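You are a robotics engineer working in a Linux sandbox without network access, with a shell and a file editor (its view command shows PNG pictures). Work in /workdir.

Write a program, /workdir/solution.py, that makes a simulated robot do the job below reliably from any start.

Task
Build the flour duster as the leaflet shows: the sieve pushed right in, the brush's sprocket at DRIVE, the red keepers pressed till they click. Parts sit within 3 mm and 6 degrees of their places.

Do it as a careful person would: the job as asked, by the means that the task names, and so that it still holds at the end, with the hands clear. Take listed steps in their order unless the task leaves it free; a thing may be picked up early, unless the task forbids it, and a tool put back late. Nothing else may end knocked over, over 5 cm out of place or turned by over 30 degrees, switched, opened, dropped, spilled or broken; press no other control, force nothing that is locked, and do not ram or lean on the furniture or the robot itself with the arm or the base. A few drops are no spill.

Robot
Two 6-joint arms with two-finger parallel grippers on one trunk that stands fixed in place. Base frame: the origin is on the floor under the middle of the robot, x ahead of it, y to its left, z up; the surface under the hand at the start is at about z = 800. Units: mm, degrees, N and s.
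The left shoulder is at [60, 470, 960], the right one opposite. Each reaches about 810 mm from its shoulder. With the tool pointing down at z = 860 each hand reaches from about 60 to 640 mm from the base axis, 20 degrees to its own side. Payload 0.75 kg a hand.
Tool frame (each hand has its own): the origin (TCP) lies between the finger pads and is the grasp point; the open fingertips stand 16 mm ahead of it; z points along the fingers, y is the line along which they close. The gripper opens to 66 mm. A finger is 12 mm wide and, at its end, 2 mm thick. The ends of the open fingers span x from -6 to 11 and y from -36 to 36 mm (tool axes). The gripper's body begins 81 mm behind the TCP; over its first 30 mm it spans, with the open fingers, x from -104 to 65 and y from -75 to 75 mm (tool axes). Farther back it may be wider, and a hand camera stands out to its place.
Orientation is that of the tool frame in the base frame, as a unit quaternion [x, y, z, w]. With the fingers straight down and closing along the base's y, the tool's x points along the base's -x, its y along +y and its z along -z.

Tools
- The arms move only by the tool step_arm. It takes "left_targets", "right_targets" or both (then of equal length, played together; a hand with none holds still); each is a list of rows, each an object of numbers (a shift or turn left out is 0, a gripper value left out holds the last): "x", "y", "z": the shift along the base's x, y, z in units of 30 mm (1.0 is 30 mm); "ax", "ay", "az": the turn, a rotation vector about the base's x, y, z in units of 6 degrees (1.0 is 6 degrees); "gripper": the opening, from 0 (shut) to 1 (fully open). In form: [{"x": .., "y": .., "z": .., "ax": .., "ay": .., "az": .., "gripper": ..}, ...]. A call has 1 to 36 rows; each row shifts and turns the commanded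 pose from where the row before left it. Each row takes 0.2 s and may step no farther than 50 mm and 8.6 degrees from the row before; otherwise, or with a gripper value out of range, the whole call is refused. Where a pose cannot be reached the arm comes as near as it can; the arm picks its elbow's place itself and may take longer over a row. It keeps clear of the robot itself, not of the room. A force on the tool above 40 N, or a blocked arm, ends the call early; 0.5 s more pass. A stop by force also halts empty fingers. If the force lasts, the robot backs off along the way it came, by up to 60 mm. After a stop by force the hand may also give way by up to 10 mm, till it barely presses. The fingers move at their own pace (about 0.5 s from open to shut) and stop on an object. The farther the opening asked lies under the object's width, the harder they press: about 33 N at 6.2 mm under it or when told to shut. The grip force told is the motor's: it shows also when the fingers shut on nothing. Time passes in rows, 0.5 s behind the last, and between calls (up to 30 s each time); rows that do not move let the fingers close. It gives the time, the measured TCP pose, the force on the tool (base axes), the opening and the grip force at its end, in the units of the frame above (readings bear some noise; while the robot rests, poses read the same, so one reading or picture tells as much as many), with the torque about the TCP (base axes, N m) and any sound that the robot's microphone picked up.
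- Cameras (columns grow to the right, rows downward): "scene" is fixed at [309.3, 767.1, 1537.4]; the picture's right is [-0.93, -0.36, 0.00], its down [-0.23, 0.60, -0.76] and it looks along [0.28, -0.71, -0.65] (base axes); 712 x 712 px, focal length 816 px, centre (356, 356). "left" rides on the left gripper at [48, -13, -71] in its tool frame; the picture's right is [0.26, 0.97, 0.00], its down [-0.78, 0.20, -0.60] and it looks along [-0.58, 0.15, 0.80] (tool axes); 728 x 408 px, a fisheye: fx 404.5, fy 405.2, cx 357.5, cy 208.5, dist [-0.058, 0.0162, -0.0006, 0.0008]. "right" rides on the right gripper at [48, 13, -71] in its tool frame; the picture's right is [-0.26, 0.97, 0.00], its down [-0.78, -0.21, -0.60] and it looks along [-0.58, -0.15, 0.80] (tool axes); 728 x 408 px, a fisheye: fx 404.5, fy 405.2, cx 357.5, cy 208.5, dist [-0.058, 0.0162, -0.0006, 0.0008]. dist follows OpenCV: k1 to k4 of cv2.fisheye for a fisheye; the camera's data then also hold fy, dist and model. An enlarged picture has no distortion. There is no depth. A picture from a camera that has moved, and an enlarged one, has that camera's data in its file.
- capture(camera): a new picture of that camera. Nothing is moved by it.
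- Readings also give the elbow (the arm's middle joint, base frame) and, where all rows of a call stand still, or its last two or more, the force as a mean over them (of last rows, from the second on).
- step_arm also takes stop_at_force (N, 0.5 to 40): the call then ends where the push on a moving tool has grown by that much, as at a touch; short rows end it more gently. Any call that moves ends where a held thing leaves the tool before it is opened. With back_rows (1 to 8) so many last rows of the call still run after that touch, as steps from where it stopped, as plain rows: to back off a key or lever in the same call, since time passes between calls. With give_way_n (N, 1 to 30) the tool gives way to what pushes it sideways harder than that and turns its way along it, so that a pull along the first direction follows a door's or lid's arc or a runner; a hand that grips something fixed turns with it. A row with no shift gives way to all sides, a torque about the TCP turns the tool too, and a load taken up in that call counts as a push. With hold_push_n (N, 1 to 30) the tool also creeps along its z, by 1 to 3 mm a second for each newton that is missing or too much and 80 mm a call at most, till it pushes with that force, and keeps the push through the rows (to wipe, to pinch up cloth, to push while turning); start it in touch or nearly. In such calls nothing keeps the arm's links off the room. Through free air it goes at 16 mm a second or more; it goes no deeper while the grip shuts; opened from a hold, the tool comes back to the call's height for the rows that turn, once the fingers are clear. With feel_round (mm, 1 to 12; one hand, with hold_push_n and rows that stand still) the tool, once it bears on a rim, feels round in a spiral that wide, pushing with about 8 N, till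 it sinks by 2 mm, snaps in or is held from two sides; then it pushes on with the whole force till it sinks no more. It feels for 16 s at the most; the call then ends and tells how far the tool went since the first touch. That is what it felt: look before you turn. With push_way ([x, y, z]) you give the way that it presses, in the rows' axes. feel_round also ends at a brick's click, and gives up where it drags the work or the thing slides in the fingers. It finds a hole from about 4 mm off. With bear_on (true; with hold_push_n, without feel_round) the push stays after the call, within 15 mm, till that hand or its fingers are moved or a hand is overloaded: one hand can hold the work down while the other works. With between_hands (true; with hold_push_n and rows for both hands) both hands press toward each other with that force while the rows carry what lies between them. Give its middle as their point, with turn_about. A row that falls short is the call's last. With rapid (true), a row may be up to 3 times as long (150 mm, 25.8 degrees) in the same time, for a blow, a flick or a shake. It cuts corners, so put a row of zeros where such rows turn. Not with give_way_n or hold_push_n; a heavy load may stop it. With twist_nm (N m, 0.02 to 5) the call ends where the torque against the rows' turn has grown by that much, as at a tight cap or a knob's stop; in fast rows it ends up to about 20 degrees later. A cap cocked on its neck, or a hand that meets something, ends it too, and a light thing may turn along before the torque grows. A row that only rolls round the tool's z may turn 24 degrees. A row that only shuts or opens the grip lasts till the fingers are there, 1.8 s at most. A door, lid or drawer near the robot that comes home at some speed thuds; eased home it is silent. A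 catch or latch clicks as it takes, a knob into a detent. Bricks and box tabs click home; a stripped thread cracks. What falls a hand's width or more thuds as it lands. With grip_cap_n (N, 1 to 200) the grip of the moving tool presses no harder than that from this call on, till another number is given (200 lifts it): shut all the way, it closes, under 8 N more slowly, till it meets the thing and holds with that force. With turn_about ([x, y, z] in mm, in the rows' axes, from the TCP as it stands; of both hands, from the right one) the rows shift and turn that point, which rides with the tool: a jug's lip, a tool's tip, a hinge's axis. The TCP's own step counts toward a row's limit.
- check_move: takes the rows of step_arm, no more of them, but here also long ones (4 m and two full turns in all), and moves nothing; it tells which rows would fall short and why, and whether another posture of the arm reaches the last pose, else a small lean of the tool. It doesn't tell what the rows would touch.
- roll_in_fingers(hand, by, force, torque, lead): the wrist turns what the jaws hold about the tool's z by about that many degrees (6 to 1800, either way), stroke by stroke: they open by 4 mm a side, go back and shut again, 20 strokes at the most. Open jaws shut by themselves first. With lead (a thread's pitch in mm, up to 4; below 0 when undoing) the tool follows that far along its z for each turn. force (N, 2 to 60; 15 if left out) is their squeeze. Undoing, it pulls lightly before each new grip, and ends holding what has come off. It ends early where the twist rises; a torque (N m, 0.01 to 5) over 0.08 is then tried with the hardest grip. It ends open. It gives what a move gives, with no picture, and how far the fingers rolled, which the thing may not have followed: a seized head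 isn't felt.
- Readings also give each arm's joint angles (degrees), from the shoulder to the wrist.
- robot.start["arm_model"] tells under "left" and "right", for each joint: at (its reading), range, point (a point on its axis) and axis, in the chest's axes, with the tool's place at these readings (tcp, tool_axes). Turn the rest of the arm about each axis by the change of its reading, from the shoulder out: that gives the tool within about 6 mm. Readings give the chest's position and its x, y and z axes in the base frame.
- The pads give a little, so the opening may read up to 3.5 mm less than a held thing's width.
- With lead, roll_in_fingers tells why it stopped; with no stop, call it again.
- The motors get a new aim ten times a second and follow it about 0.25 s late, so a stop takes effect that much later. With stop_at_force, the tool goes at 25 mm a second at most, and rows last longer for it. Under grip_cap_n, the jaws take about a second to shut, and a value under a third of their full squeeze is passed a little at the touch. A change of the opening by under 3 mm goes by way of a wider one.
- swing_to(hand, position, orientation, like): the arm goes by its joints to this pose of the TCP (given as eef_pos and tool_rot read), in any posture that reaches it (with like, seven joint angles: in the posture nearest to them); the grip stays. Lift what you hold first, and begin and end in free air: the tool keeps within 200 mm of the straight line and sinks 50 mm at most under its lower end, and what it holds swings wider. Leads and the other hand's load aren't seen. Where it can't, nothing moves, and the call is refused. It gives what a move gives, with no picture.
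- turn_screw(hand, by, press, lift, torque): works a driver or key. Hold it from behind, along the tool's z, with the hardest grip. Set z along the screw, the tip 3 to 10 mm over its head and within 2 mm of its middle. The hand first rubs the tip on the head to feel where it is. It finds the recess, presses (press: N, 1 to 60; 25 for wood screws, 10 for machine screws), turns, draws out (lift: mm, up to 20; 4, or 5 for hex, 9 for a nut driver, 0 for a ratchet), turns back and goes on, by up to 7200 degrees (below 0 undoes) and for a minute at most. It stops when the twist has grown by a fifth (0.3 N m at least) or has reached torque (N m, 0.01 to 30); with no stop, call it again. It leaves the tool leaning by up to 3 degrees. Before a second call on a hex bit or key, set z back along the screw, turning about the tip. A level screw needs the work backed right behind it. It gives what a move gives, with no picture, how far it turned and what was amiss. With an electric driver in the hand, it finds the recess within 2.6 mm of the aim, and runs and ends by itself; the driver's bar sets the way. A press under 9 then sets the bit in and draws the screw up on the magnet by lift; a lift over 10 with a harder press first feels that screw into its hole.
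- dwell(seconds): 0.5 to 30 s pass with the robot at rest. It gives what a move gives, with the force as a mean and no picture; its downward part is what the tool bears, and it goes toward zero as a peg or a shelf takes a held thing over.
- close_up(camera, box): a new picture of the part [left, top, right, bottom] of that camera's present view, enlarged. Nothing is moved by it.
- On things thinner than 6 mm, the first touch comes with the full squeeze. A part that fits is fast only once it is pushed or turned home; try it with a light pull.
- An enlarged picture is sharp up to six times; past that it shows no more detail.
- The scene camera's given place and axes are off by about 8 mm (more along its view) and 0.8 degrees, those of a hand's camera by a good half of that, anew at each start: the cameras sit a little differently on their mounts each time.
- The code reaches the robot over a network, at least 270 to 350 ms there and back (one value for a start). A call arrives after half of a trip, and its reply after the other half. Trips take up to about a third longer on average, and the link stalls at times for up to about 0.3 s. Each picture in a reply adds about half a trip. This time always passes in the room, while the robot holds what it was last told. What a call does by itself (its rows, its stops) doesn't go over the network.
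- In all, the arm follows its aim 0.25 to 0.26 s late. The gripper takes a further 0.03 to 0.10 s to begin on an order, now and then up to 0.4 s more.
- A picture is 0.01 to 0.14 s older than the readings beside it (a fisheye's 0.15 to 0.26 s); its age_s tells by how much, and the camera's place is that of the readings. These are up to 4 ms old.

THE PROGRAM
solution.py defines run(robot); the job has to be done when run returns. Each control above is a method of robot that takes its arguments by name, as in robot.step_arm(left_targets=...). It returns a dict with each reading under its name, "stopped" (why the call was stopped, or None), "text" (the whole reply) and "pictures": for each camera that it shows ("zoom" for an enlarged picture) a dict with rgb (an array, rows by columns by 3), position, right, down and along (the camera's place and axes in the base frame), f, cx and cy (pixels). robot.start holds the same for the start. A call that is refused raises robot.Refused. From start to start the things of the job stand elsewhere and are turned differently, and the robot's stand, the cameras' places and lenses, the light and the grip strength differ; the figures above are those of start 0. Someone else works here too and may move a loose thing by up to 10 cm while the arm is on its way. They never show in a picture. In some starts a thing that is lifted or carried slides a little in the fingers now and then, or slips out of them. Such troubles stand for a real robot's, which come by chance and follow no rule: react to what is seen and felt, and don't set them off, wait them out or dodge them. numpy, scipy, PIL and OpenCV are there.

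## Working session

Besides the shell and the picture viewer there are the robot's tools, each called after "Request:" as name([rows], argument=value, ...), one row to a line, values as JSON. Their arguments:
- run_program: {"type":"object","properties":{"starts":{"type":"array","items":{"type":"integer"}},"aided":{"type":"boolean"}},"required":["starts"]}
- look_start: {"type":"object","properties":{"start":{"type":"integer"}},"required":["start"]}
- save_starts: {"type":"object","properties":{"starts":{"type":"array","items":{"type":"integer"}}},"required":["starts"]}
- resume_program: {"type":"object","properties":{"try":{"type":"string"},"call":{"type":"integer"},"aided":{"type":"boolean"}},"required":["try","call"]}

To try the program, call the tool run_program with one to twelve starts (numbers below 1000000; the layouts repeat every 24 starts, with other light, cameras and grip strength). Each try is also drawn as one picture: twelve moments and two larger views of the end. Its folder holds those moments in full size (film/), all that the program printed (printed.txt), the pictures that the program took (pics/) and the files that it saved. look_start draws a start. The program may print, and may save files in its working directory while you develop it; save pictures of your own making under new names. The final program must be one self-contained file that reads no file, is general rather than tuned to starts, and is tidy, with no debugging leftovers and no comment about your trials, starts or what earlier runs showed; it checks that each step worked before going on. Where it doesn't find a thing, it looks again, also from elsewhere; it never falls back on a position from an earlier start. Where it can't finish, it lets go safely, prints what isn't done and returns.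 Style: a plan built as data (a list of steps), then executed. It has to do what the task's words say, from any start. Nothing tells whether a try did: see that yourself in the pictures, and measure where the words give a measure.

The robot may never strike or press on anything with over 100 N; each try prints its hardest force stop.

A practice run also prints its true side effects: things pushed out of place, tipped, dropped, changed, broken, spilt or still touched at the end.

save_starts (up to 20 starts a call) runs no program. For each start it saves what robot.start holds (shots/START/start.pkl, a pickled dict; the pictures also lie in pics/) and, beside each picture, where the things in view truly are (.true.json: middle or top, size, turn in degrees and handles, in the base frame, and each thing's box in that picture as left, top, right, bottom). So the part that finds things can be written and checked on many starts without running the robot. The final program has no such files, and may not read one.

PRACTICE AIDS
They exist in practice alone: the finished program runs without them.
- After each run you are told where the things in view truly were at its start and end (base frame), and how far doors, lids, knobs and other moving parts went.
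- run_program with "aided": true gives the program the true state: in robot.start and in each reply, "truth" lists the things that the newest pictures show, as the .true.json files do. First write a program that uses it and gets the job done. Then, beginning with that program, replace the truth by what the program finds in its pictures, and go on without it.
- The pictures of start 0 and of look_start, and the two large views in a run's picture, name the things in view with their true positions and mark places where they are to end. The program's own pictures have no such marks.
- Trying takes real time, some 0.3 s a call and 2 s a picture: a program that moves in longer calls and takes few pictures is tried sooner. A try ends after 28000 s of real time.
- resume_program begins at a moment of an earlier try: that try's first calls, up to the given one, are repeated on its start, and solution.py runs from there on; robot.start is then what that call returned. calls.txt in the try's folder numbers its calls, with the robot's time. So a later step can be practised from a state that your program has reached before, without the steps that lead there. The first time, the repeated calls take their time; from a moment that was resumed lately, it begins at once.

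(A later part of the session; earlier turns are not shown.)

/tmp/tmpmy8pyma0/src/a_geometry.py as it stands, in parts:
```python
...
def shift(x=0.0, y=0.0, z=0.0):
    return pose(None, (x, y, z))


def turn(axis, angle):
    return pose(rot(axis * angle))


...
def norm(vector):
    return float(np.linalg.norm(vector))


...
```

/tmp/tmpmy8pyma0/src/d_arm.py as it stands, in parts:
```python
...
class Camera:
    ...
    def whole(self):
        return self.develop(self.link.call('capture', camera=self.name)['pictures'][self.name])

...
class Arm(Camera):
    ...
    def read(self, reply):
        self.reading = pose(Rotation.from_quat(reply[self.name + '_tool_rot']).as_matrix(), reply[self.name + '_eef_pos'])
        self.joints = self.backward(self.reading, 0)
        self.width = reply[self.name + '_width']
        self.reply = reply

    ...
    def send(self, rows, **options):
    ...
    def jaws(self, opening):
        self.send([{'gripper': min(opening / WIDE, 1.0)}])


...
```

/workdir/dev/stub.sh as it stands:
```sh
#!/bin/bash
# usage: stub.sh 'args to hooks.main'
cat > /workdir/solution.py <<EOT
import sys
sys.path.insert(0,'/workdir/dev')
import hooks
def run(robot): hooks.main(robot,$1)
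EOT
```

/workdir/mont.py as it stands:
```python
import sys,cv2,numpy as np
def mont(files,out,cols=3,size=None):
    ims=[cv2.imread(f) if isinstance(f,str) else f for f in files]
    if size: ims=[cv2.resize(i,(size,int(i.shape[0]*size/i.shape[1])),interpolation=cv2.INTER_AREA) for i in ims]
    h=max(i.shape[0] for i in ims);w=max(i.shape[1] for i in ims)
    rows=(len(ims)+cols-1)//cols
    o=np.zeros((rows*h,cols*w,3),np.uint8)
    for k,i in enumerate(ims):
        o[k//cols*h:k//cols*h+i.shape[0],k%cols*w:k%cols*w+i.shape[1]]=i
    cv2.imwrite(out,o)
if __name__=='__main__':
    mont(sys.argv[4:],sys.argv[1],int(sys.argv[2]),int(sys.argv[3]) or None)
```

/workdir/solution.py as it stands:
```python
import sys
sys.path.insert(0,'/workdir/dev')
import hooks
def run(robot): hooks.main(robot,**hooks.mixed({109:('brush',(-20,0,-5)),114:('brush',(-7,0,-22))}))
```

```bash
cd /workdir && sl(){ grep -v "== step\|  ray" runs/$1/trace.txt | awk -F'[][ ]' "\$2>=$2 && \$2<=$3" | cut -c1-${4:-135}; }; sl 051_start208 105 214 | grep -v "push lag\|  reach\|trough by" | head -50; echo; sl 051_start209 126 182 | head -22; python mont.py v/a.png 3 530 runs/051_start208/fits/11[0-9]_spot_bearing.jpg runs/051_start209/fits/13[0-9]_spot_bearing.jpg; ls runs/051_start208/fits/11[0-9]_spot_bearing.jpg runs/051_start209/fits/13[0-9]_spot_bearing.jpg
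```

```text
[105 228s] FORCED DROP bearing 6 9 (508.3 144.4 85.1 y45.8 t0.1)
[108 233s] PRINT seat the bearing opposite DRIVE: forced drop
[112 237s] spot trough left 1.79 (421.1 42.6 -0.5 y-144.3 t0.1) err [-0.8  1.5 -0.5] y1 tilt 0 0.8s
[115 242s] spot bearing scene 0.31 (564.5 -192.3 22.2 y7.2 t98.5) err [ 108.6 -336.4    5.9] y-37 tilt 22 1.3s
[118 247s] spot bearing left 0.07 (430.6 46.8 39.4 y-51.0 t93.4) err [ -31.5 -111.9   23.9] y85 tilt 22 0.9s
[119 247s] spot bearing left 0.00 (417.9 84.2 19.3 y133.8 t81.1) err [-30.4 -62.8   5.7] y90 tilt 22 0.6s
[120 247s] spot bearing left 0.71 (372.8 60.8 23.2 y-54.4 t27.4) err [-84.6 -88.8  16.2] y82 tilt 22 1.2s
[124 257s] spot bearing right 0.95 (294.9 -315.7 30.5 y-89.8 t91.8) err [-169.2 -468.7   15.2] y46 tilt 22 0.8s
[125 257s] spot bearing right 1.04 (365.9 -72.3 18.4 y166.0 t82.1) err [ -94.4 -218.     4.6] y-58 tilt 22 0.8s
[126 257s] spot bearing right 0.00 (404.6 31.1 11.4 y120.0 t20.0) err [ -48.9 -124.5    5. ] y76 tilt 22 0.3s
[129 264s] spot bearing right 1.33 (522.7 41.4 16.6 y109.7 t35.9) err [  72.  -108.5    9. ] y66 tilt 22 1.4s
[132 274s] spot bearing left 2.02 (585.0 215.4 1.0 y25.2 t0.3) err [-0.   2.4  1.1] y0 tilt 0 1.1s
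[132 274s] take bearing left w15 pad [0.  0.  9.3] tilt 15 q [-22.  48.  63. -12.  59.  48.]
[134 279s] refine bearing edges 0.62 rating 1.91 (583.5 214.8 1.3 y25.5 t0.5) moved 1.6 0.6 err [-1.6  1.8  1.4] y0 tilt 0
[140 288s]   took w 14.4
[141 290s] insert bearing q [-39.  40.  68.  -5.  57.  18.]
[143 293s] hold bearing True 0.61 w14.4 moved [-0.8 -0.6  0.2  0.4  0.4  0.1] err [-0.9  1.1  1. ] y-0 tilt 1
[143 293s]   fused err [-0.9  1.1  1. ] y-0 tilt 1 trough err [-1.1  1.1  0.5] y1 tilt 0
[153 314s]   home_in True 10 [-0.3 -0.1  4.7] [-0.3  0.1 -0.3]
[160 324s] INSPECT bearing left 0.57 [-0.1 -0.1  0.4 -0.4 -0.3 -0.2] err [-0.4  1.8  0.9] y-0 tilt 0
[160 324s]   MISFIT [0.4 0.3] [-0.1 -0.1  0.4 -0.4 -0.3 -0.2]
[163 335s] spot bearing right 1.07 (524.0 55.2 8.9 y32.6 t36.7) err [ 30.4 -36.7 -34.8] y-3 tilt 0 1.5s
[166 348s] spot bearing left 0.54 (539.6 63.5 12.5 y-23.3 t101.1) err [ 35.9 -24.6 -40.2] y-59 tilt 0 1.4s
[169 355s] spot bearing scene 0.39 (561.6 -174.4 19.5 y-172.0 t77.7) err [  64.5 -278.3  -29.6] y-28 tilt 0 1.1s
[172 359s] spot bearing left 0.95 (197.5 491.0 16.4 y0.2 t17.7) err [-253.7  336.8   10.1] y-44 tilt 23 1.1s
[173 359s] spot bearing left 0.00 (422.4 56.7 20.0 y-45.0 t90.0) err [-82.1 -44.8 -31. ] y-81 tilt 0 0.4s
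[174 359s] spot bearing left 0.00 (430.5 79.6 9.9 y35.1 t27.1) err [-25.6 -70.8   3. ] y-9 tilt 23 0.4s
[178 369s] spot bearing right 0.63 (291.2 -315.7 14.5 y179.7 t6.9) err [-207.  -411.8  -27.4] y-36 tilt 0 1.2s
[179 369s] spot bearing right 1.06 (366.3 -72.2 18.0 y164.0 t81.8) err [-137.  -159.9  -31.7] y-52 tilt 0 1.1s
[180 369s] spot bearing right 0.00 (405.0 31.3 11.4 y120.0 t20.0) err [-91.5 -66.4 -31. ] y84 tilt 0 0.4s
[183 377s] spot bearing right 1.16 (520.9 44.6 16.8 y25.7 t35.6) err [ 27.2 -47.3 -26.8] y-10 tilt 0 1.1s
[187 386s] spot bearing left 0.11 (520.7 41.4 19.6 y119.2 t90.4) err [ 30.7 -49.2 -31.5] y83 tilt 0 0.9s
[188 386s] spot bearing left 0.00 (460.7 111.7 11.8 y114.8 t14.7) err [  8.8 -43.3   5.6] y71 tilt 23 0.9s
[191 393s] spot bearing left 0.78 (284.6 608.1 5.8 y0.2 t18.7) err [-169.3  457.1   -0.6] y-44 tilt 23 1.3s
[192 393s] spot bearing left 0.00 (466.6 -91.2 20.0 y-105.0 t90.0) err [ -40.2 -183.9  -31. ] y39 tilt 0 0.4s
[193 393s] spot bearing left 0.60 (427.5 110.2 12.7 y35.7 t83.7) err [-21.2 -51.1  -1.3] y-8 tilt 23 1.0s
[196 402s] spot bearing left 0.00 (597.6 71.3 11.4 y60.0 t20.0) err [101.2 -21.  -31. ] y24 tilt 0 0.5s
[197 402s] spot bearing left 0.00 (408.5 228.8 10.9 y105.0 t0.0) err [-45.5  74.8   5. ] y61 tilt 23 0.5s
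[201 409s] spot bearing right 1.08 (290.0 -248.9 14.9 y-0.1 t20.9) err [-208.8 -340.8  -27.6] y-36 tilt 0 1.5s
[202 409s] spot bearing right 0.51 (396.8 -480.1 19.8 y111.0 t92.1) err [-101.4 -584.1  -31.6] y75 tilt 0 1.2s
[203 409s] spot bearing right 0.08 (260.3 -533.3 16.5 y-32.9 t67.0) err [-230.7 -632.8  -31. ] y-69 tilt 0 1.0s
[207 422s] spot bearing left 0.00 (571.8 -190.3 8.9 y7.5 t21.8) err [  70.4 -284.9  -33.7] y-29 tilt 0 1.1s
[208 422s] spot bearing left 0.33 (512.1 172.2 20.5 y61.6 t88.1) err [66.1 13.9  5.8] y18 tilt 23 1.6s
[212 435s] spot bearing right 0.85 (515.9 50.1 28.0 y119.6 t88.7) err [ 25.3 -39.7 -22.8] y84 tilt 0 1.6s
[213 435s] spot bearing right 0.00 (533.1 125.9 18.2 y131.8 t82.4) err [ 28.9  37.4 -31.6] y-84 tilt 0 0.8s
[214 435s] spot bearing right 0.08 (564.9 -175.4 22.1 y6.1 t165.5) err [  68.2 -272.3  -37.7] y-30 tilt 0 0.7s
[214 435s] PRINT seat the bearing at DRIVE: the bearing is nowhere to be seen

[126 272s] FORCED DROP bearing 6 21 (572.2 122.8 67.0 y137.1 t6.1)
[129 277s] PRINT seat the bearing at DRIVE: forced drop
[133 282s] spot trough left 1.88 (392.1 49.0 -0.2 y-148.0 t0.2) err [ 5.   0.1 -0.2] y1 tilt 0 0.6s
[136 286s] spot bearing scene 0.59 (514.2 532.9 22.3 y-42.5 t89.8) err [ 81.5 366.5  14.3] y62 tilt 90 1.4s
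[137 286s] spot bearing scene 0.71 (314.7 -320.2 9.8 y25.1 t25.0) err [-148.4 -417.5  -32.9] y-6 tilt 0 1.2s
[140 293s] spot bearing left 0.00 (820.1 -191.4 11.4 y60.0 t20.0) err [ 354.7 -285.7  -31. ] y29 tilt 0 0.4s
[141 293s] spot bearing left 0.00 (391.5 90.7 17.2 y124.4 t84.8) err [-68.   -1.2 -33. ] y-87 tilt 0 0.5s
[142 293s] spot bearing left 0.72 (227.5 573.9 31.3 y91.2 t95.7) err [-202.5  401.    22.4] y16 tilt 90 0.8s
[146 303s] spot bearing right 0.86 (258.8 -379.6 23.7 y-89.0 t85.5) err [-217.3 -476.8  -26.6] y60 tilt 0 0.9s
[147 303s] spot bearing right 0.27 (500.7 64.8 19.7 y-27.6 t88.8) err [ 26.7 -26.4 -31.1] y-59 tilt 0 1.2s
[148 303s] spot bearing right 0.18 (578.4 -254.0 23.9 y-0.3 t167.5) err [ 113.1 -351.8  -36. ] y-31 tilt 0 0.9s
[151 311s] spot bearing right 0.70 (464.6 -585.5 12.4 y90.8 t34.8) err [  -2.4 -677.3  -31.1] y60 tilt 0 0.8s
[155 319s] spot bearing left 0.58 (557.6 531.4 24.1 y-146.3 t90.0) err [113.6 365.9  16.1] y-41 tilt 90 0.9s
[156 319s] spot bearing left 0.00 (456.2 44.1 10.9 y120.0 t0.0) err [-10.8 -52.9 -31. ] y89 tilt 0 0.3s
[157 319s] spot bearing left 0.00 (767.3 -69.8 20.0 y60.0 t90.0) err [ 304.8 -158.9  -31. ] y29 tilt 0 0.4s
[160 326s] spot bearing left 0.00 (526.3 559.7 20.0 y60.0 t90.0) err [ 91.9 394.5  12. ] y-15 tilt 90 0.4s
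[161 326s] spot bearing left 0.00 (453.9 -97.6 11.4 y75.0 t20.0) err [ -12.3 -191.6  -31. ] y44 tilt 0 0.4s
[162 326s] spot bearing left 0.00 (475.0 -279.9 20.0 y75.0 t90.0) err [  10.3 -368.1  -31. ] y44 tilt 0 0.6s
[165 335s] spot bearing left 0.00 (275.3 595.1 19.7 y-1.3 t87.7) err [-154.7  421.8   12. ] y-76 tilt 90 0.7s
[166 335s] spot bearing left 0.68 (275.5 49.5 10.1 y111.1 t27.5) err [-188.7  -50.7  -32.8] y80 tilt 0 1.2s
[167 335s] spot bearing left 0.00 (533.5 5.2 11.4 y165.0 t20.0) err [ 67.3 -88.8 -31. ] y-46 tilt 0 0.4s
[171 345s] spot bearing right 0.00 (283.6 -539.8 20.9 y104.8 t97.0) err [-174.7 -634.5  -31.2] y74 tilt 0 0.8s
runs/051_start208/fits/115_spot_bearing.jpg
runs/051_start208/fits/118_spot_bearing.jpg
runs/051_start208/fits/119_spot_bearing.jpg
runs/051_start209/fits/136_spot_bearing.jpg
runs/051_start209/fits/137_spot_bearing.jpg
```

```bash
cd /workdir && python mont.py v/a.png 3 520 runs/051_start208/pics/{114_scene,117_left,190_left}.png runs/051_start209/pics/{135_scene,139_left}.png $(ls runs/051_start202/pics/29*_right.png runs/051_start202/pics/28*_right.png | head -1); sl(){ grep -v "== step\|  ray" runs/$1/trace.txt | awk -F'[][ ]' "\$2>=$2 && \$2<=$3" | cut -c1-${4:-135}; }; sl 051_start202 279 317 | head -20; sl 051_start204 215 245 | grep -v "push lag\|  reach"
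```

```text
[282 591s] spot trough right 1.85 (389.2 49.9 -0.5 y-141.5 t0.6) err [ 7.   3.5 -0.5] y1 tilt 0 0.6s
[284 595s] spot lid right 0.24 (421.2 41.1 79.5 y66.6 t1.1) err [-9.6 38.9 74.5] y29 tilt 4 0.6s
[292 607s] spot lid right 0.88 (413.1 23.3 13.6 y39.3 t2.6) err [-17.4  21.9   8.6] y1 tilt 4 0.4s
[293 607s] spot lid right 0.96 (399.5 7.9 28.5 y43.0 t22.5) err [-25.4   5.3  22.3] y5 tilt 4 0.5s
[294 607s] spot lid right 0.83 (395.7 -44.4 85.8 y-134.4 t130.2) err [-46.5 -41.6  54.4] y8 tilt 4 0.6s
[295 607s] spot lid right 1.03 (411.5 23.3 -1.7 y42.0 t19.0) err [-14.4  20.1  -7.5] y4 tilt 4 0.5s
[303 637s] spot lid left 1.23 (438.0 6.1 8.4 y37.7 t3.0) err [6.7 3.3 3.3] y-0 tilt 4 0.4s
[304 637s] spot lid left 0.90 (456.9 1.5 9.3 y-156.2 t71.0) err [21.8 14.  -6.5] y-14 tilt 4 0.5s
[305 637s] spot lid left 0.66 (425.7 4.7 49.6 y-160.5 t73.8) err [-8.1 17.8 33. ] y-18 tilt 4 0.5s
[306 637s] spot lid left 0.48 (413.5 2.7 99.0 y-168.9 t105.2) err [-23.7  14.8  73.8] y-27 tilt 4 0.5s
[317 676s] PRINT put the lid on: the lid is nowhere to be seen
[216 436s] hold bearing True 0.60 w31.2 moved [  2.    0.4   1.2   0.3 -12.8  -0.2] err [-4.4  2.8 -1.6] y-3 tilt 97
[222 445s] CLINGING 1 0.5s
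[225 452s] CLINGING 1 0.5s
[228 461s] CLINGING 1 0.6s
[231 470s] CLINGING 1 0.5s
[234 481s] CLINGING 1 0.5s
[236 493s] PRINT seat the bearing at DRIVE: the bearing clings to a finger
[241 502s] spot trough right 1.83 (388.7 53.7 1.0 y-144.3 t0.3) err [-2.5  1.6  1. ] y1 tilt 0 0.7s
[244 509s] spot bearing left 1.20 (297.4 423.1 25.6 y95.3 t77.7) err [ 20.3   0.9 -42.4] y63 tilt 87 1.4sls: cannot access 'runs/051_start202/pics/28*_right.png': No such file or directory
[ WARN:0@0.011] global loadsave.cpp:275 findDecoder imread_('runs/051_start208/pics/114_scene.png'): can't open/read file: check file path/integrity
[ WARN:0@0.011] global loadsave.cpp:275 findDecoder imread_('runs/051_start208/pics/117_left.png'): can't open/read file: check file path/integrity
[ WARN:0@0.011] global loadsave.cpp:275 findDecoder imread_('runs/051_start208/pics/190_left.png'): can't open/read file: check file path/integrity
[ WARN:0@0.011] global loadsave.cpp:275 findDecoder imread_('runs/051_start209/pics/135_scene.png'): can't open/read file: check file path/integrity
[ WARN:0@0.012] global loadsave.cpp:275 findDecoder imread_('runs/051_start209/pics/139_left.png'): can't open/read file: check file path/integrity
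Traceback (most recent call last):
  File "/workdir/mont.py", line 12, in <module>
    mont(sys.argv[4:],sys.argv[1],int(sys.argv[2]),int(sys.argv[3]) or None)
    ~~~~^^^^^^^^^^^^^^^^^^^^^^^^^^^^^^^^^^^^^^^^^^^^^^^^^^^^^^^^^^^^^^^^^^^^
  File "/workdir/mont.py", line 4, in mont
    if size: ims=[cv2.resize(i,(size,int(i.shape[0]*size/i.shape[1])),interpolation=cv2.INTER_AREA) for i in ims]
                                         ^^^^^^^
AttributeError: 'NoneType' object has no attribute 'shape'
```

View /workdir/v/a.png

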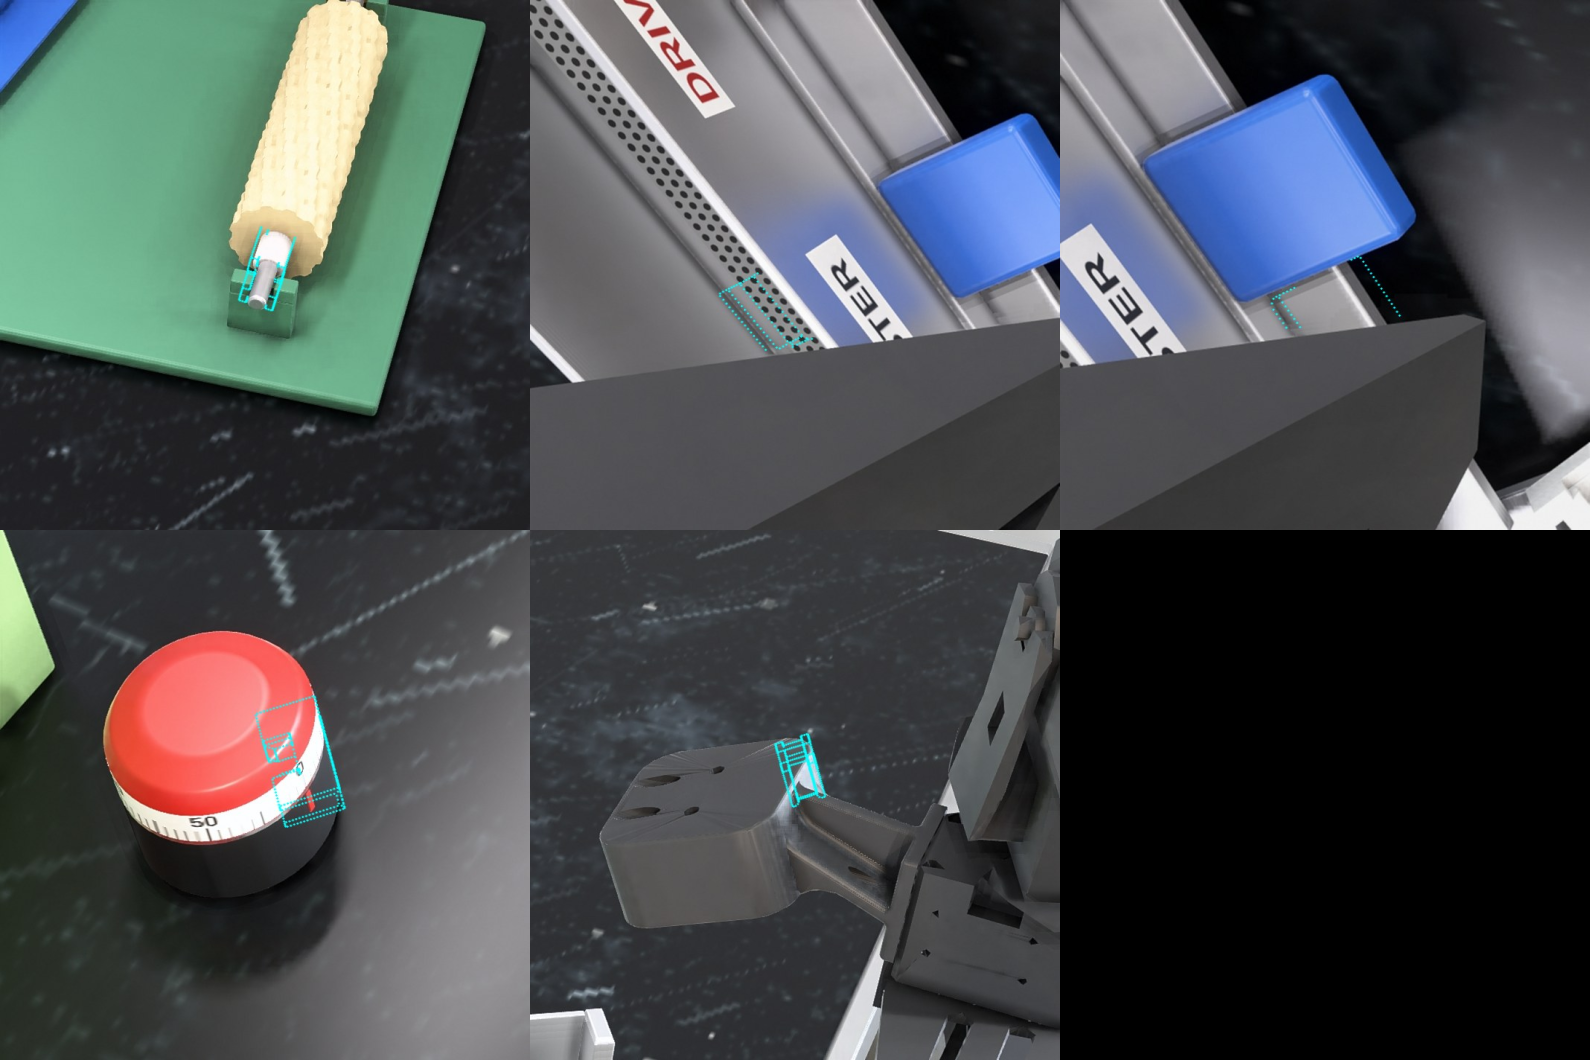

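```bash
cd /workdir && ls runs/051_start208/pics | grep -v "zoom\|json" | sed -n 4,16p | tr '\n' ' '; echo; ls runs/051_start209/pics | grep -v "zoom\|json" | sed -n 6,20p| tr '\n' ' '; echo; ls runs/051_start204/fits/2[1-5]*.jpg | xargs -n1 basename | tr '\n' ' '; sl(){ grep -v "== step\|  ray" runs/$1/trace.txt | awk -F'[][ ]' "\$2>=$2 && \$2<=$3" | cut -c1-${4:-135}; }; sl 051_start204 205 262; python mont.py v/a.png 4 400 runs/051_start204/fits/{216_hold_bearing,222_cling1_bearing,234_cling1_bearing,244_spot_bearing}.jpg
```

```text
002_left.png 005_right.png 009_scene.png 014_left.png 026_right.png 038_scene.png 039_scene.png 040_scene.png 054_left.png 081_left.png 103_left.png 142_scene.png 145_left.png 
009_scene.png 014_left.png 026_right.png 038_scene.png 039_scene.png 040_scene.png 052_left.png 073_left.png 083_left.png 094_left.png 164_scene.png 168_left.png 175_right.png 180_right.png 184_left.png 
216_hold_bearing.jpg 222_cling1_bearing.jpg 225_cling1_bearing.jpg 228_cling1_bearing.jpg 231_cling1_bearing.jpg 234_cling1_bearing.jpg 241_spot_trough.jpg 244_spot_bearing.jpg 246_spot_bearing.jpg 249_spot_bearing.jpg 251_spot_bearing.jpg 253_refine_bearing.jpg [205 413s] spot bearing left 1.88 (521.9 352.4 16.2 y-2.8 t89.4) err [-2.8  1.7  0.3] y4 tilt 90 1.2s
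[205 413s] move_aside 2.4s
[205 413s] take bearing left w32 pad [0.  0.  9.3] tilt 7 q [-15.  40.  74.   1.  72.   9.]
[207 421s] refine bearing edges 0.65 rating 1.84 (522.0 353.0 14.4 y-20.6 t82.0) moved 1.9 7.4 err [-2.8  2.2 -0.3] y-14 tilt 90
[209 424s]   reach 1 [ 0.9 -0.7  1.9] (2,)
[210 426s]   push lag [ 0.8 -0.7 -2.9] F [1.7, -0.2, 4.2] w 48.0
[212 429s]   reach 2 [ 0.8 -0.4  0.5] (1.3, 2)
[213 430s]   took w 31.2
[214 432s] set_down bearing (291.2 422.4 7.6 y-15.0 t90.0) q [-12.   6. 136.   1.  45.   2.]
[216 436s] hold bearing True 0.60 w31.2 moved [  2.    0.4   1.2   0.3 -12.8  -0.2] err [-4.4  2.8 -1.6] y-3 tilt 97
[217 439s]   reach 1 [ 0.3 -0.1  1.1] (3,)
[218 441s]   push lag [-0.1 -0.8 -1.6] F [2.2, -1.4, 6.8] w 31.2
[222 445s] CLINGING 1 0.5s
[223 450s]   push lag [ 2.6  3.8 -3.1] F [-6.7, -3.2, 17.2] w 42.3
[225 452s] CLINGING 1 0.5s
[226 459s]   push lag [-0.4  3.4 -4. ] F [-6.8, -2.2, 17.9] w 42.6
[228 461s] CLINGING 1 0.6s
[229 468s]   push lag [ 1.9  3.1 -2.4] F [1.3, -3.5, 9.3] w 42.2
[231 470s] CLINGING 1 0.5s
[232 478s]   push lag [-1.   4.7 -4.7] F [-5.9, -1.7, 14.1] w 42.2
[234 481s] CLINGING 1 0.5s
[235 490s]   push lag [-0.4  3.4 -1.5] F [4.6, -1.9, 0.8] w 42.6
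[236 493s] PRINT seat the bearing at DRIVE: the bearing clings to a finger
[241 502s] spot trough right 1.83 (388.7 53.7 1.0 y-144.3 t0.3) err [-2.5  1.6  1. ] y1 tilt 0 0.7s
[244 509s] spot bearing left 1.20 (297.4 423.1 25.6 y95.3 t77.7) err [ 20.3   0.9 -42.4] y63 tilt 87 1.4s
[246 514s] spot bearing left 0.92 (296.4 458.9 10.7 y40.2 t91.9) err [ 27.2  35.9 -62.6] y-1 tilt 85 1.5s
[249 518s] spot bearing scene 1.51 (334.1 466.0 4.0 y102.6 t0.2) err [-3.9 -1.9  4.1] y1 tilt 0 1.2s
[251 525s] spot bearing left 1.47 (333.7 470.4 2.9 y103.4 t6.8) err [-5.2  1.8  2.9] y1 tilt 0 1.5s
[251 525s] take bearing left w15 pad [0.  0.  7.5] tilt 7 q [ -3.   2. 140.   8.  32. -23.]
[253 528s] refine bearing edges 0.58 rating 1.99 (334.3 470.8 0.0 y102.7 t1.4) moved 2.9 8.2 err [-3.5  2.9  0.1] y1 tilt 0
[255 532s]   push lag [-0.6  1.  -1.2] F [1.7, 0.9, 3.7] w 30.8
[256 534s]   reach 1 [ 0.7 -0.2 -0.7] (1.3, 2)
[257 535s]   took w 14.0
[258 536s] insert bearing q [-62.  43.  62.  -0.  75.  -8.]
[260 541s] trough by left 0.45 moved [-1.4  0.1 -0.1  0.1 -0.5 -0.5] (389.8 53.7 -0.7 y-144.8 t0.5) err [-1.   2.  -0.7] y0 tilt 0
[260 541s] hold bearing True 0.55 w14.0 moved [-1.3  0.4 -0.2  0.1 -1.  -0.5] err [-1.6  1.4 -0.1] y0 tilt 0
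[260 541s]   fused err [-1.6  1.4 -0.1] y0 tilt 0 trough err [-1.   2.  -0.7] y0 tilt 0
```

View /workdir/v/a.png

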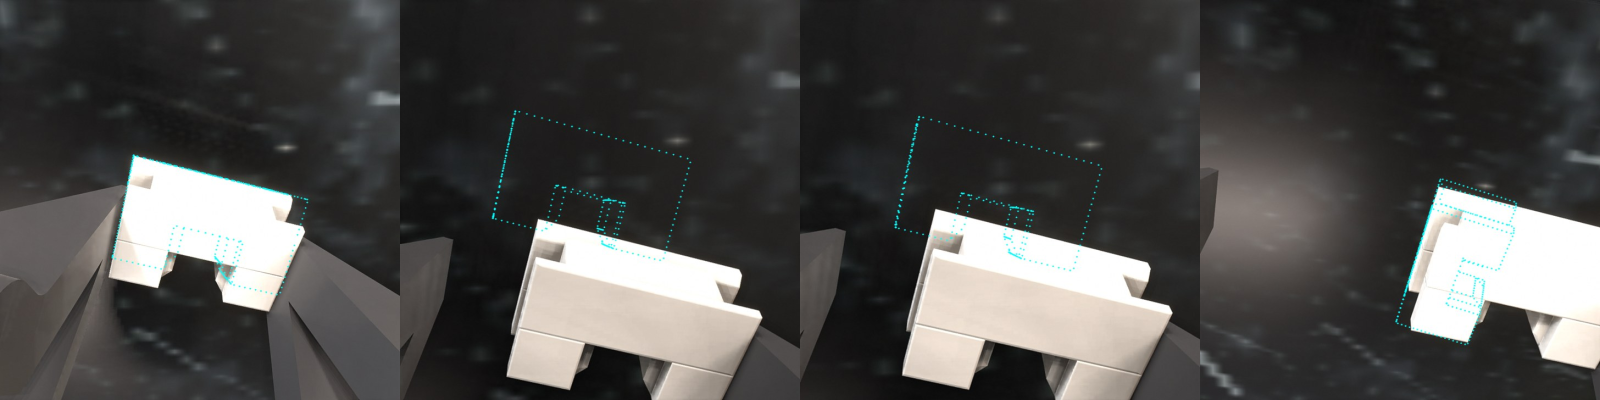

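```bash
cd /workdir && cat >> dev/hooks.py <<'E'
def shed_test(order):
    def f(job):
        arm=job.left
        for a in job.arms: a.read(S.robot.start);a.play,a.push=np.zeros((2,6))
        down=arm.tcp@shift(z=35)
        def stuck():
            arm.whole();b=min((t for t in S.truth if 'shaft' in t['name']),key=lambda t:norm(t['centre']-arm.tcp[:3,3]))
            print('bearing',b['centre'],'tcp',arm.tcp[:3,3]);return b['centre'][2]>820
        for how in order:
            if not stuck(): return
            print('try',how)
            if how[0]=='wipe':
                low=shift(z=-how[1])@down;arm.go(down,low,low@shift(*how[2])@turn(Z,how[3]),pace=4,pressing=True)
            if how[0]=='shake':
                arm.go(shift(z=20)@down);s=down[:3,:3]@how[1]/30
                arm.send([dict(zip('xyz',map(float,s*k))) for k in (1,0,-1,0)*3],rapid=True)
            if how[0]=='jaws':
                arm.go(shift(z=3)@down);arm.jaws(how[1]);arm.jaws(how[2])
            arm.go(down@shift(z=-35))
        stuck()
    return f
E
sed -n 219,223p runs/051_start204/calls.txt; dev/stub.sh "resume=('051_start204',7),upto=7,extra=hooks.shed_test([('wipe',2,(14,3,0),0),('wipe',2,(-14,3,0),0),('wipe',1,(0,15,0),0),('shake',(0,25,0)),('shake',(0,0,-25)),('jaws',0,66)])"
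```

```text
219 441.9 s step_arm
220 443.4 s step_arm
221 445.0 s step_arm
222 445.4 s close_up
223 449.9 s step_arm
```

Request:
resume_program(try="051_start204", call=222, aided=true)

```text
start 204: the program ran to its end; ended at 484 s after 23 calls; force stops 0; side effects: none; picture: runs/052_start204/film.png
truly, at the start (base frame, mm): flour duster trough middle [653.0, 58.0, 844.0], turned -2.0 degrees; sieve drawer middle [687.0, 201.0, 815.0], turned 177.0 degrees; shaft bearing middle [587.0, 335.0, 817.0], turned 166.0 degrees; shaft bearing middle [629.0, 415.0, 817.0], turned -128.0 degrees; brush roller middle [531.0, -283.0, 833.0], turned -100.0 degrees; duster lid middle [660.0, -300.0, 824.0], turned -100.0 degrees; bearing keeper middle [605.0, 377.0, 821.0], turned -95.0 degrees; bearing keeper middle [460.0, 158.0, 813.0], turned 30.0 degrees; green parts board middle [640.0, 320.0, 808.0], turned -90.0 degrees; dial middle [540.0, 600.0, 848.0], turned to 0.0 degrees (shut 0.0, open 355.0); kitchen timer middle [540.0, 600.0, 817.0], turned -90.0 degrees
truly, at the end (base frame, mm): flour duster trough middle [391.0, 52.0, 844.0], turned -145.0 degrees; sieve drawer middle [376.0, 72.0, 837.0], turned -145.0 degrees; shaft bearing middle [305.0, 416.0, 808.0], turned -19.0 degrees; shaft bearing middle [467.0, 107.0, 851.0], turned -144.0 degrees; brush roller middle [531.0, -283.0, 833.0], turned -100.0 degrees; duster lid middle [660.0, -300.0, 824.0], turned -100.0 degrees; bearing keeper middle [605.0, 377.0, 821.0], turned -95.0 degrees; bearing keeper middle [443.0, 242.0, 813.0], turned 60.0 degrees; dial middle [540.0, 600.0, 848.0], turned to 0.0 degrees (shut 0.0, open 355.0); kitchen timer middle [540.0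, 600.0, 817.0], turned -90.0 degrees; green parts board middle [640.0, 320.0, 808.0], turned -90.0 degrees
truly, parts that move: dial turns from 0 (shut) to 355 (open) degrees: 0 at the start, 0 to 0 on the way, 0 at the end
bearing [322.0, 421.0, 845.0] tcp [323.7 414.9 853.3]
try ('wipe', 2, (14, 3, 0), 0)
bearing [321.0, 420.0, 848.0] tcp [322.8 414.7 856.7]
try ('wipe', 2, (-14, 3, 0), 0)
bearing [324.0, 420.0, 848.0] tcp [326.  413.9 856.4]
try ('wipe', 1, (0, 15, 0), 0)
bearing [322.0, 421.0, 844.0] tcp [323.2 414.8 852.6]
try ('shake', (0, 25, 0))
bearing [325.0, 417.0, 848.0] tcp [326.8 411.5 856.8]
try ('shake', (0, 0, -25))
bearing [322.0, 420.0, 844.0] tcp [324.6 415.  852.2]
try ('jaws', 0, 66)
bearing [305.0, 416.0, 808.0] tcp [325.8 413.  855.1]
```

```bash
cd /workdir && python mont.py v/a.png 3 520 runs/051_start208/pics/{142_scene,145_left}.png runs/051_start209/pics/{168_left,164_scene,184_left}.png runs/051_start202/fits/303_spot_lid.jpg
```

```text
(no output)
```

View /workdir/v/a.png

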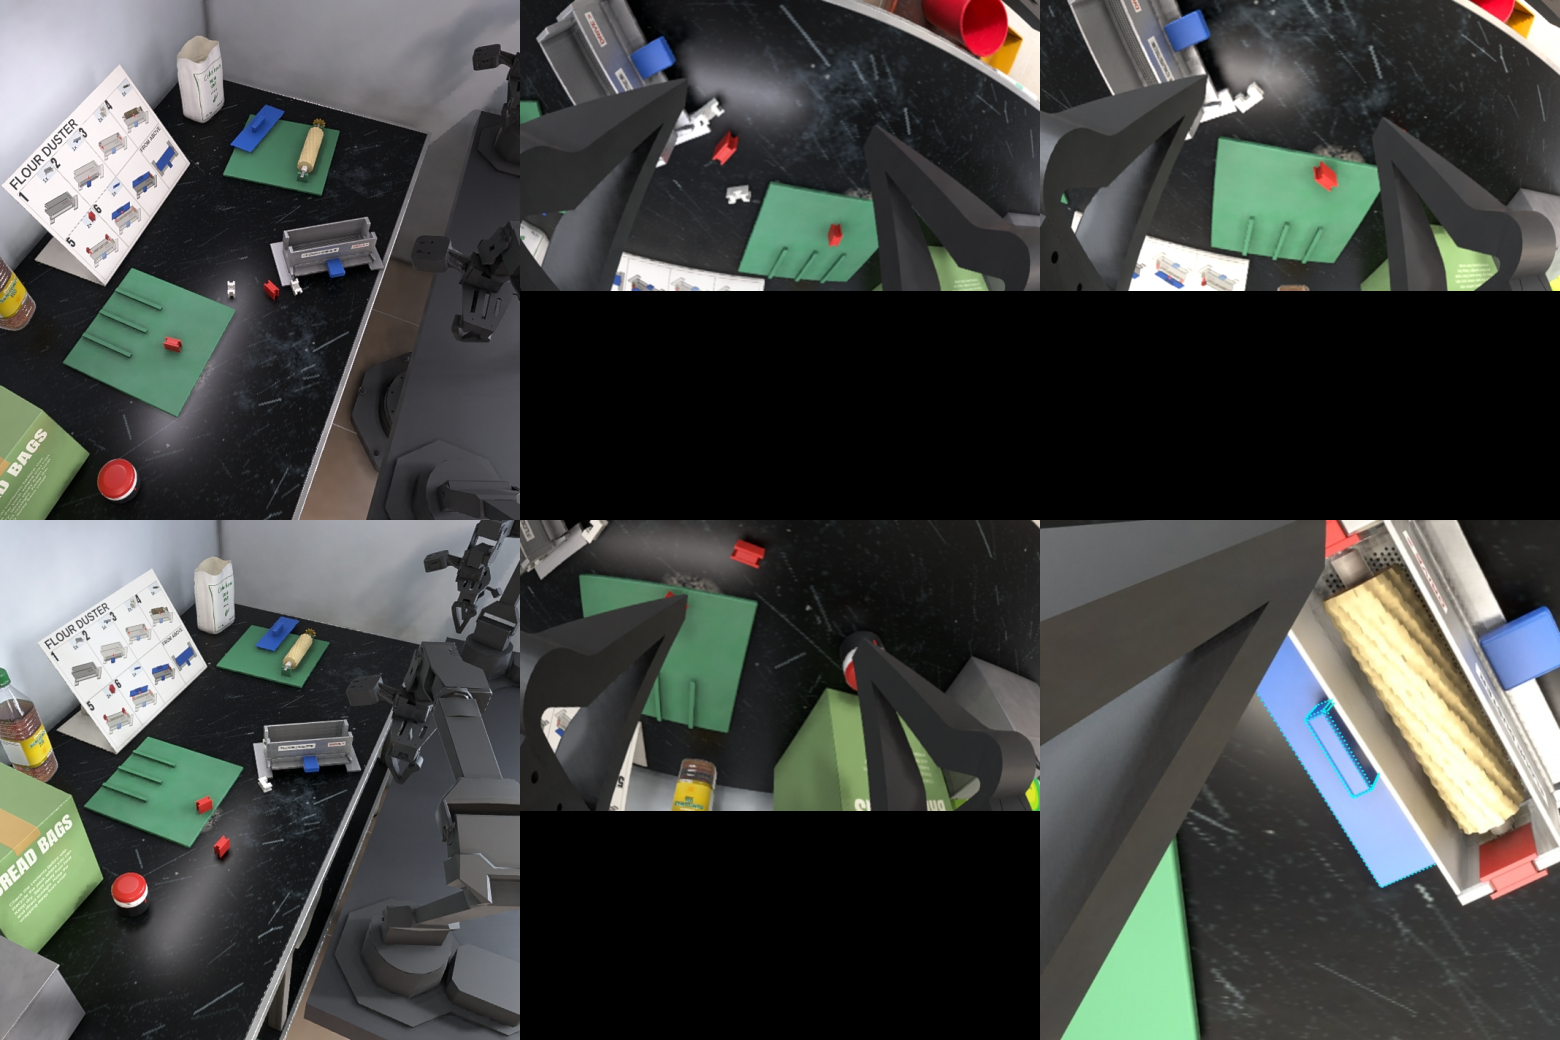

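```bash
cd /workdir && dev/stub.sh "resume=('051_start204',7),upto=7,extra=hooks.shed_test([('jaws',0,43),('jaws',0,43),('jaws',66,66),('jaws',0,66),('jaws',0,66),('jaws',0,66)])"
```

```text
(no output)
```

Request:
resume_program(try="051_start204", call=222, aided=true)

```text
start 204: the program ran to its end; ended at 453 s after 6 calls; force stops 0; side effects: none; picture: runs/053_start204/film.png
truly, at the start (base frame, mm): flour duster trough middle [653.0, 58.0, 844.0], turned -2.0 degrees; sieve drawer middle [687.0, 201.0, 815.0], turned 177.0 degrees; shaft bearing middle [587.0, 335.0, 817.0], turned 166.0 degrees; shaft bearing middle [629.0, 415.0, 817.0], turned -128.0 degrees; brush roller middle [531.0, -283.0, 833.0], turned -100.0 degrees; duster lid middle [660.0, -300.0, 824.0], turned -100.0 degrees; bearing keeper middle [605.0, 377.0, 821.0], turned -95.0 degrees; bearing keeper middle [460.0, 158.0, 813.0], turned 30.0 degrees; green parts board middle [640.0, 320.0, 808.0], turned -90.0 degrees; dial middle [540.0, 600.0, 848.0], turned to 0.0 degrees (shut 0.0, open 355.0); kitchen timer middle [540.0, 600.0, 817.0], turned -90.0 degrees
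truly, at the end (base frame, mm): flour duster trough middle [391.0, 52.0, 844.0], turned -145.0 degrees; sieve drawer middle [376.0, 72.0, 837.0], turned -145.0 degrees; shaft bearing middle [306.0, 416.0, 808.0], turned -6.0 degrees; shaft bearing middle [467.0, 107.0, 851.0], turned -144.0 degrees; brush roller middle [531.0, -283.0, 833.0], turned -100.0 degrees; duster lid middle [660.0, -300.0, 824.0], turned -100.0 degrees; bearing keeper middle [605.0, 377.0, 821.0], turned -95.0 degrees; bearing keeper middle [443.0, 242.0, 813.0], turned 60.0 degrees; dial middle [540.0, 600.0, 848.0], turned to 0.0 degrees (shut 0.0, open 355.0); kitchen timer middle [540.0, 600.0, 817.0], turned -90.0 degrees; green parts board middle [640.0, 320.0, 808.0], turned -90.0 degrees
truly, parts that move: dial turns from 0 (shut) to 355 (open) degrees: 0 at the start, 0 to 0 on the way, 0 at the end
bearing [322.0, 421.0, 845.0] tcp [323.7 415.  853.3]
try ('jaws', 0, 43)
bearing [306.0, 416.0, 808.0] tcp [324.8 415.1 857.1]
```

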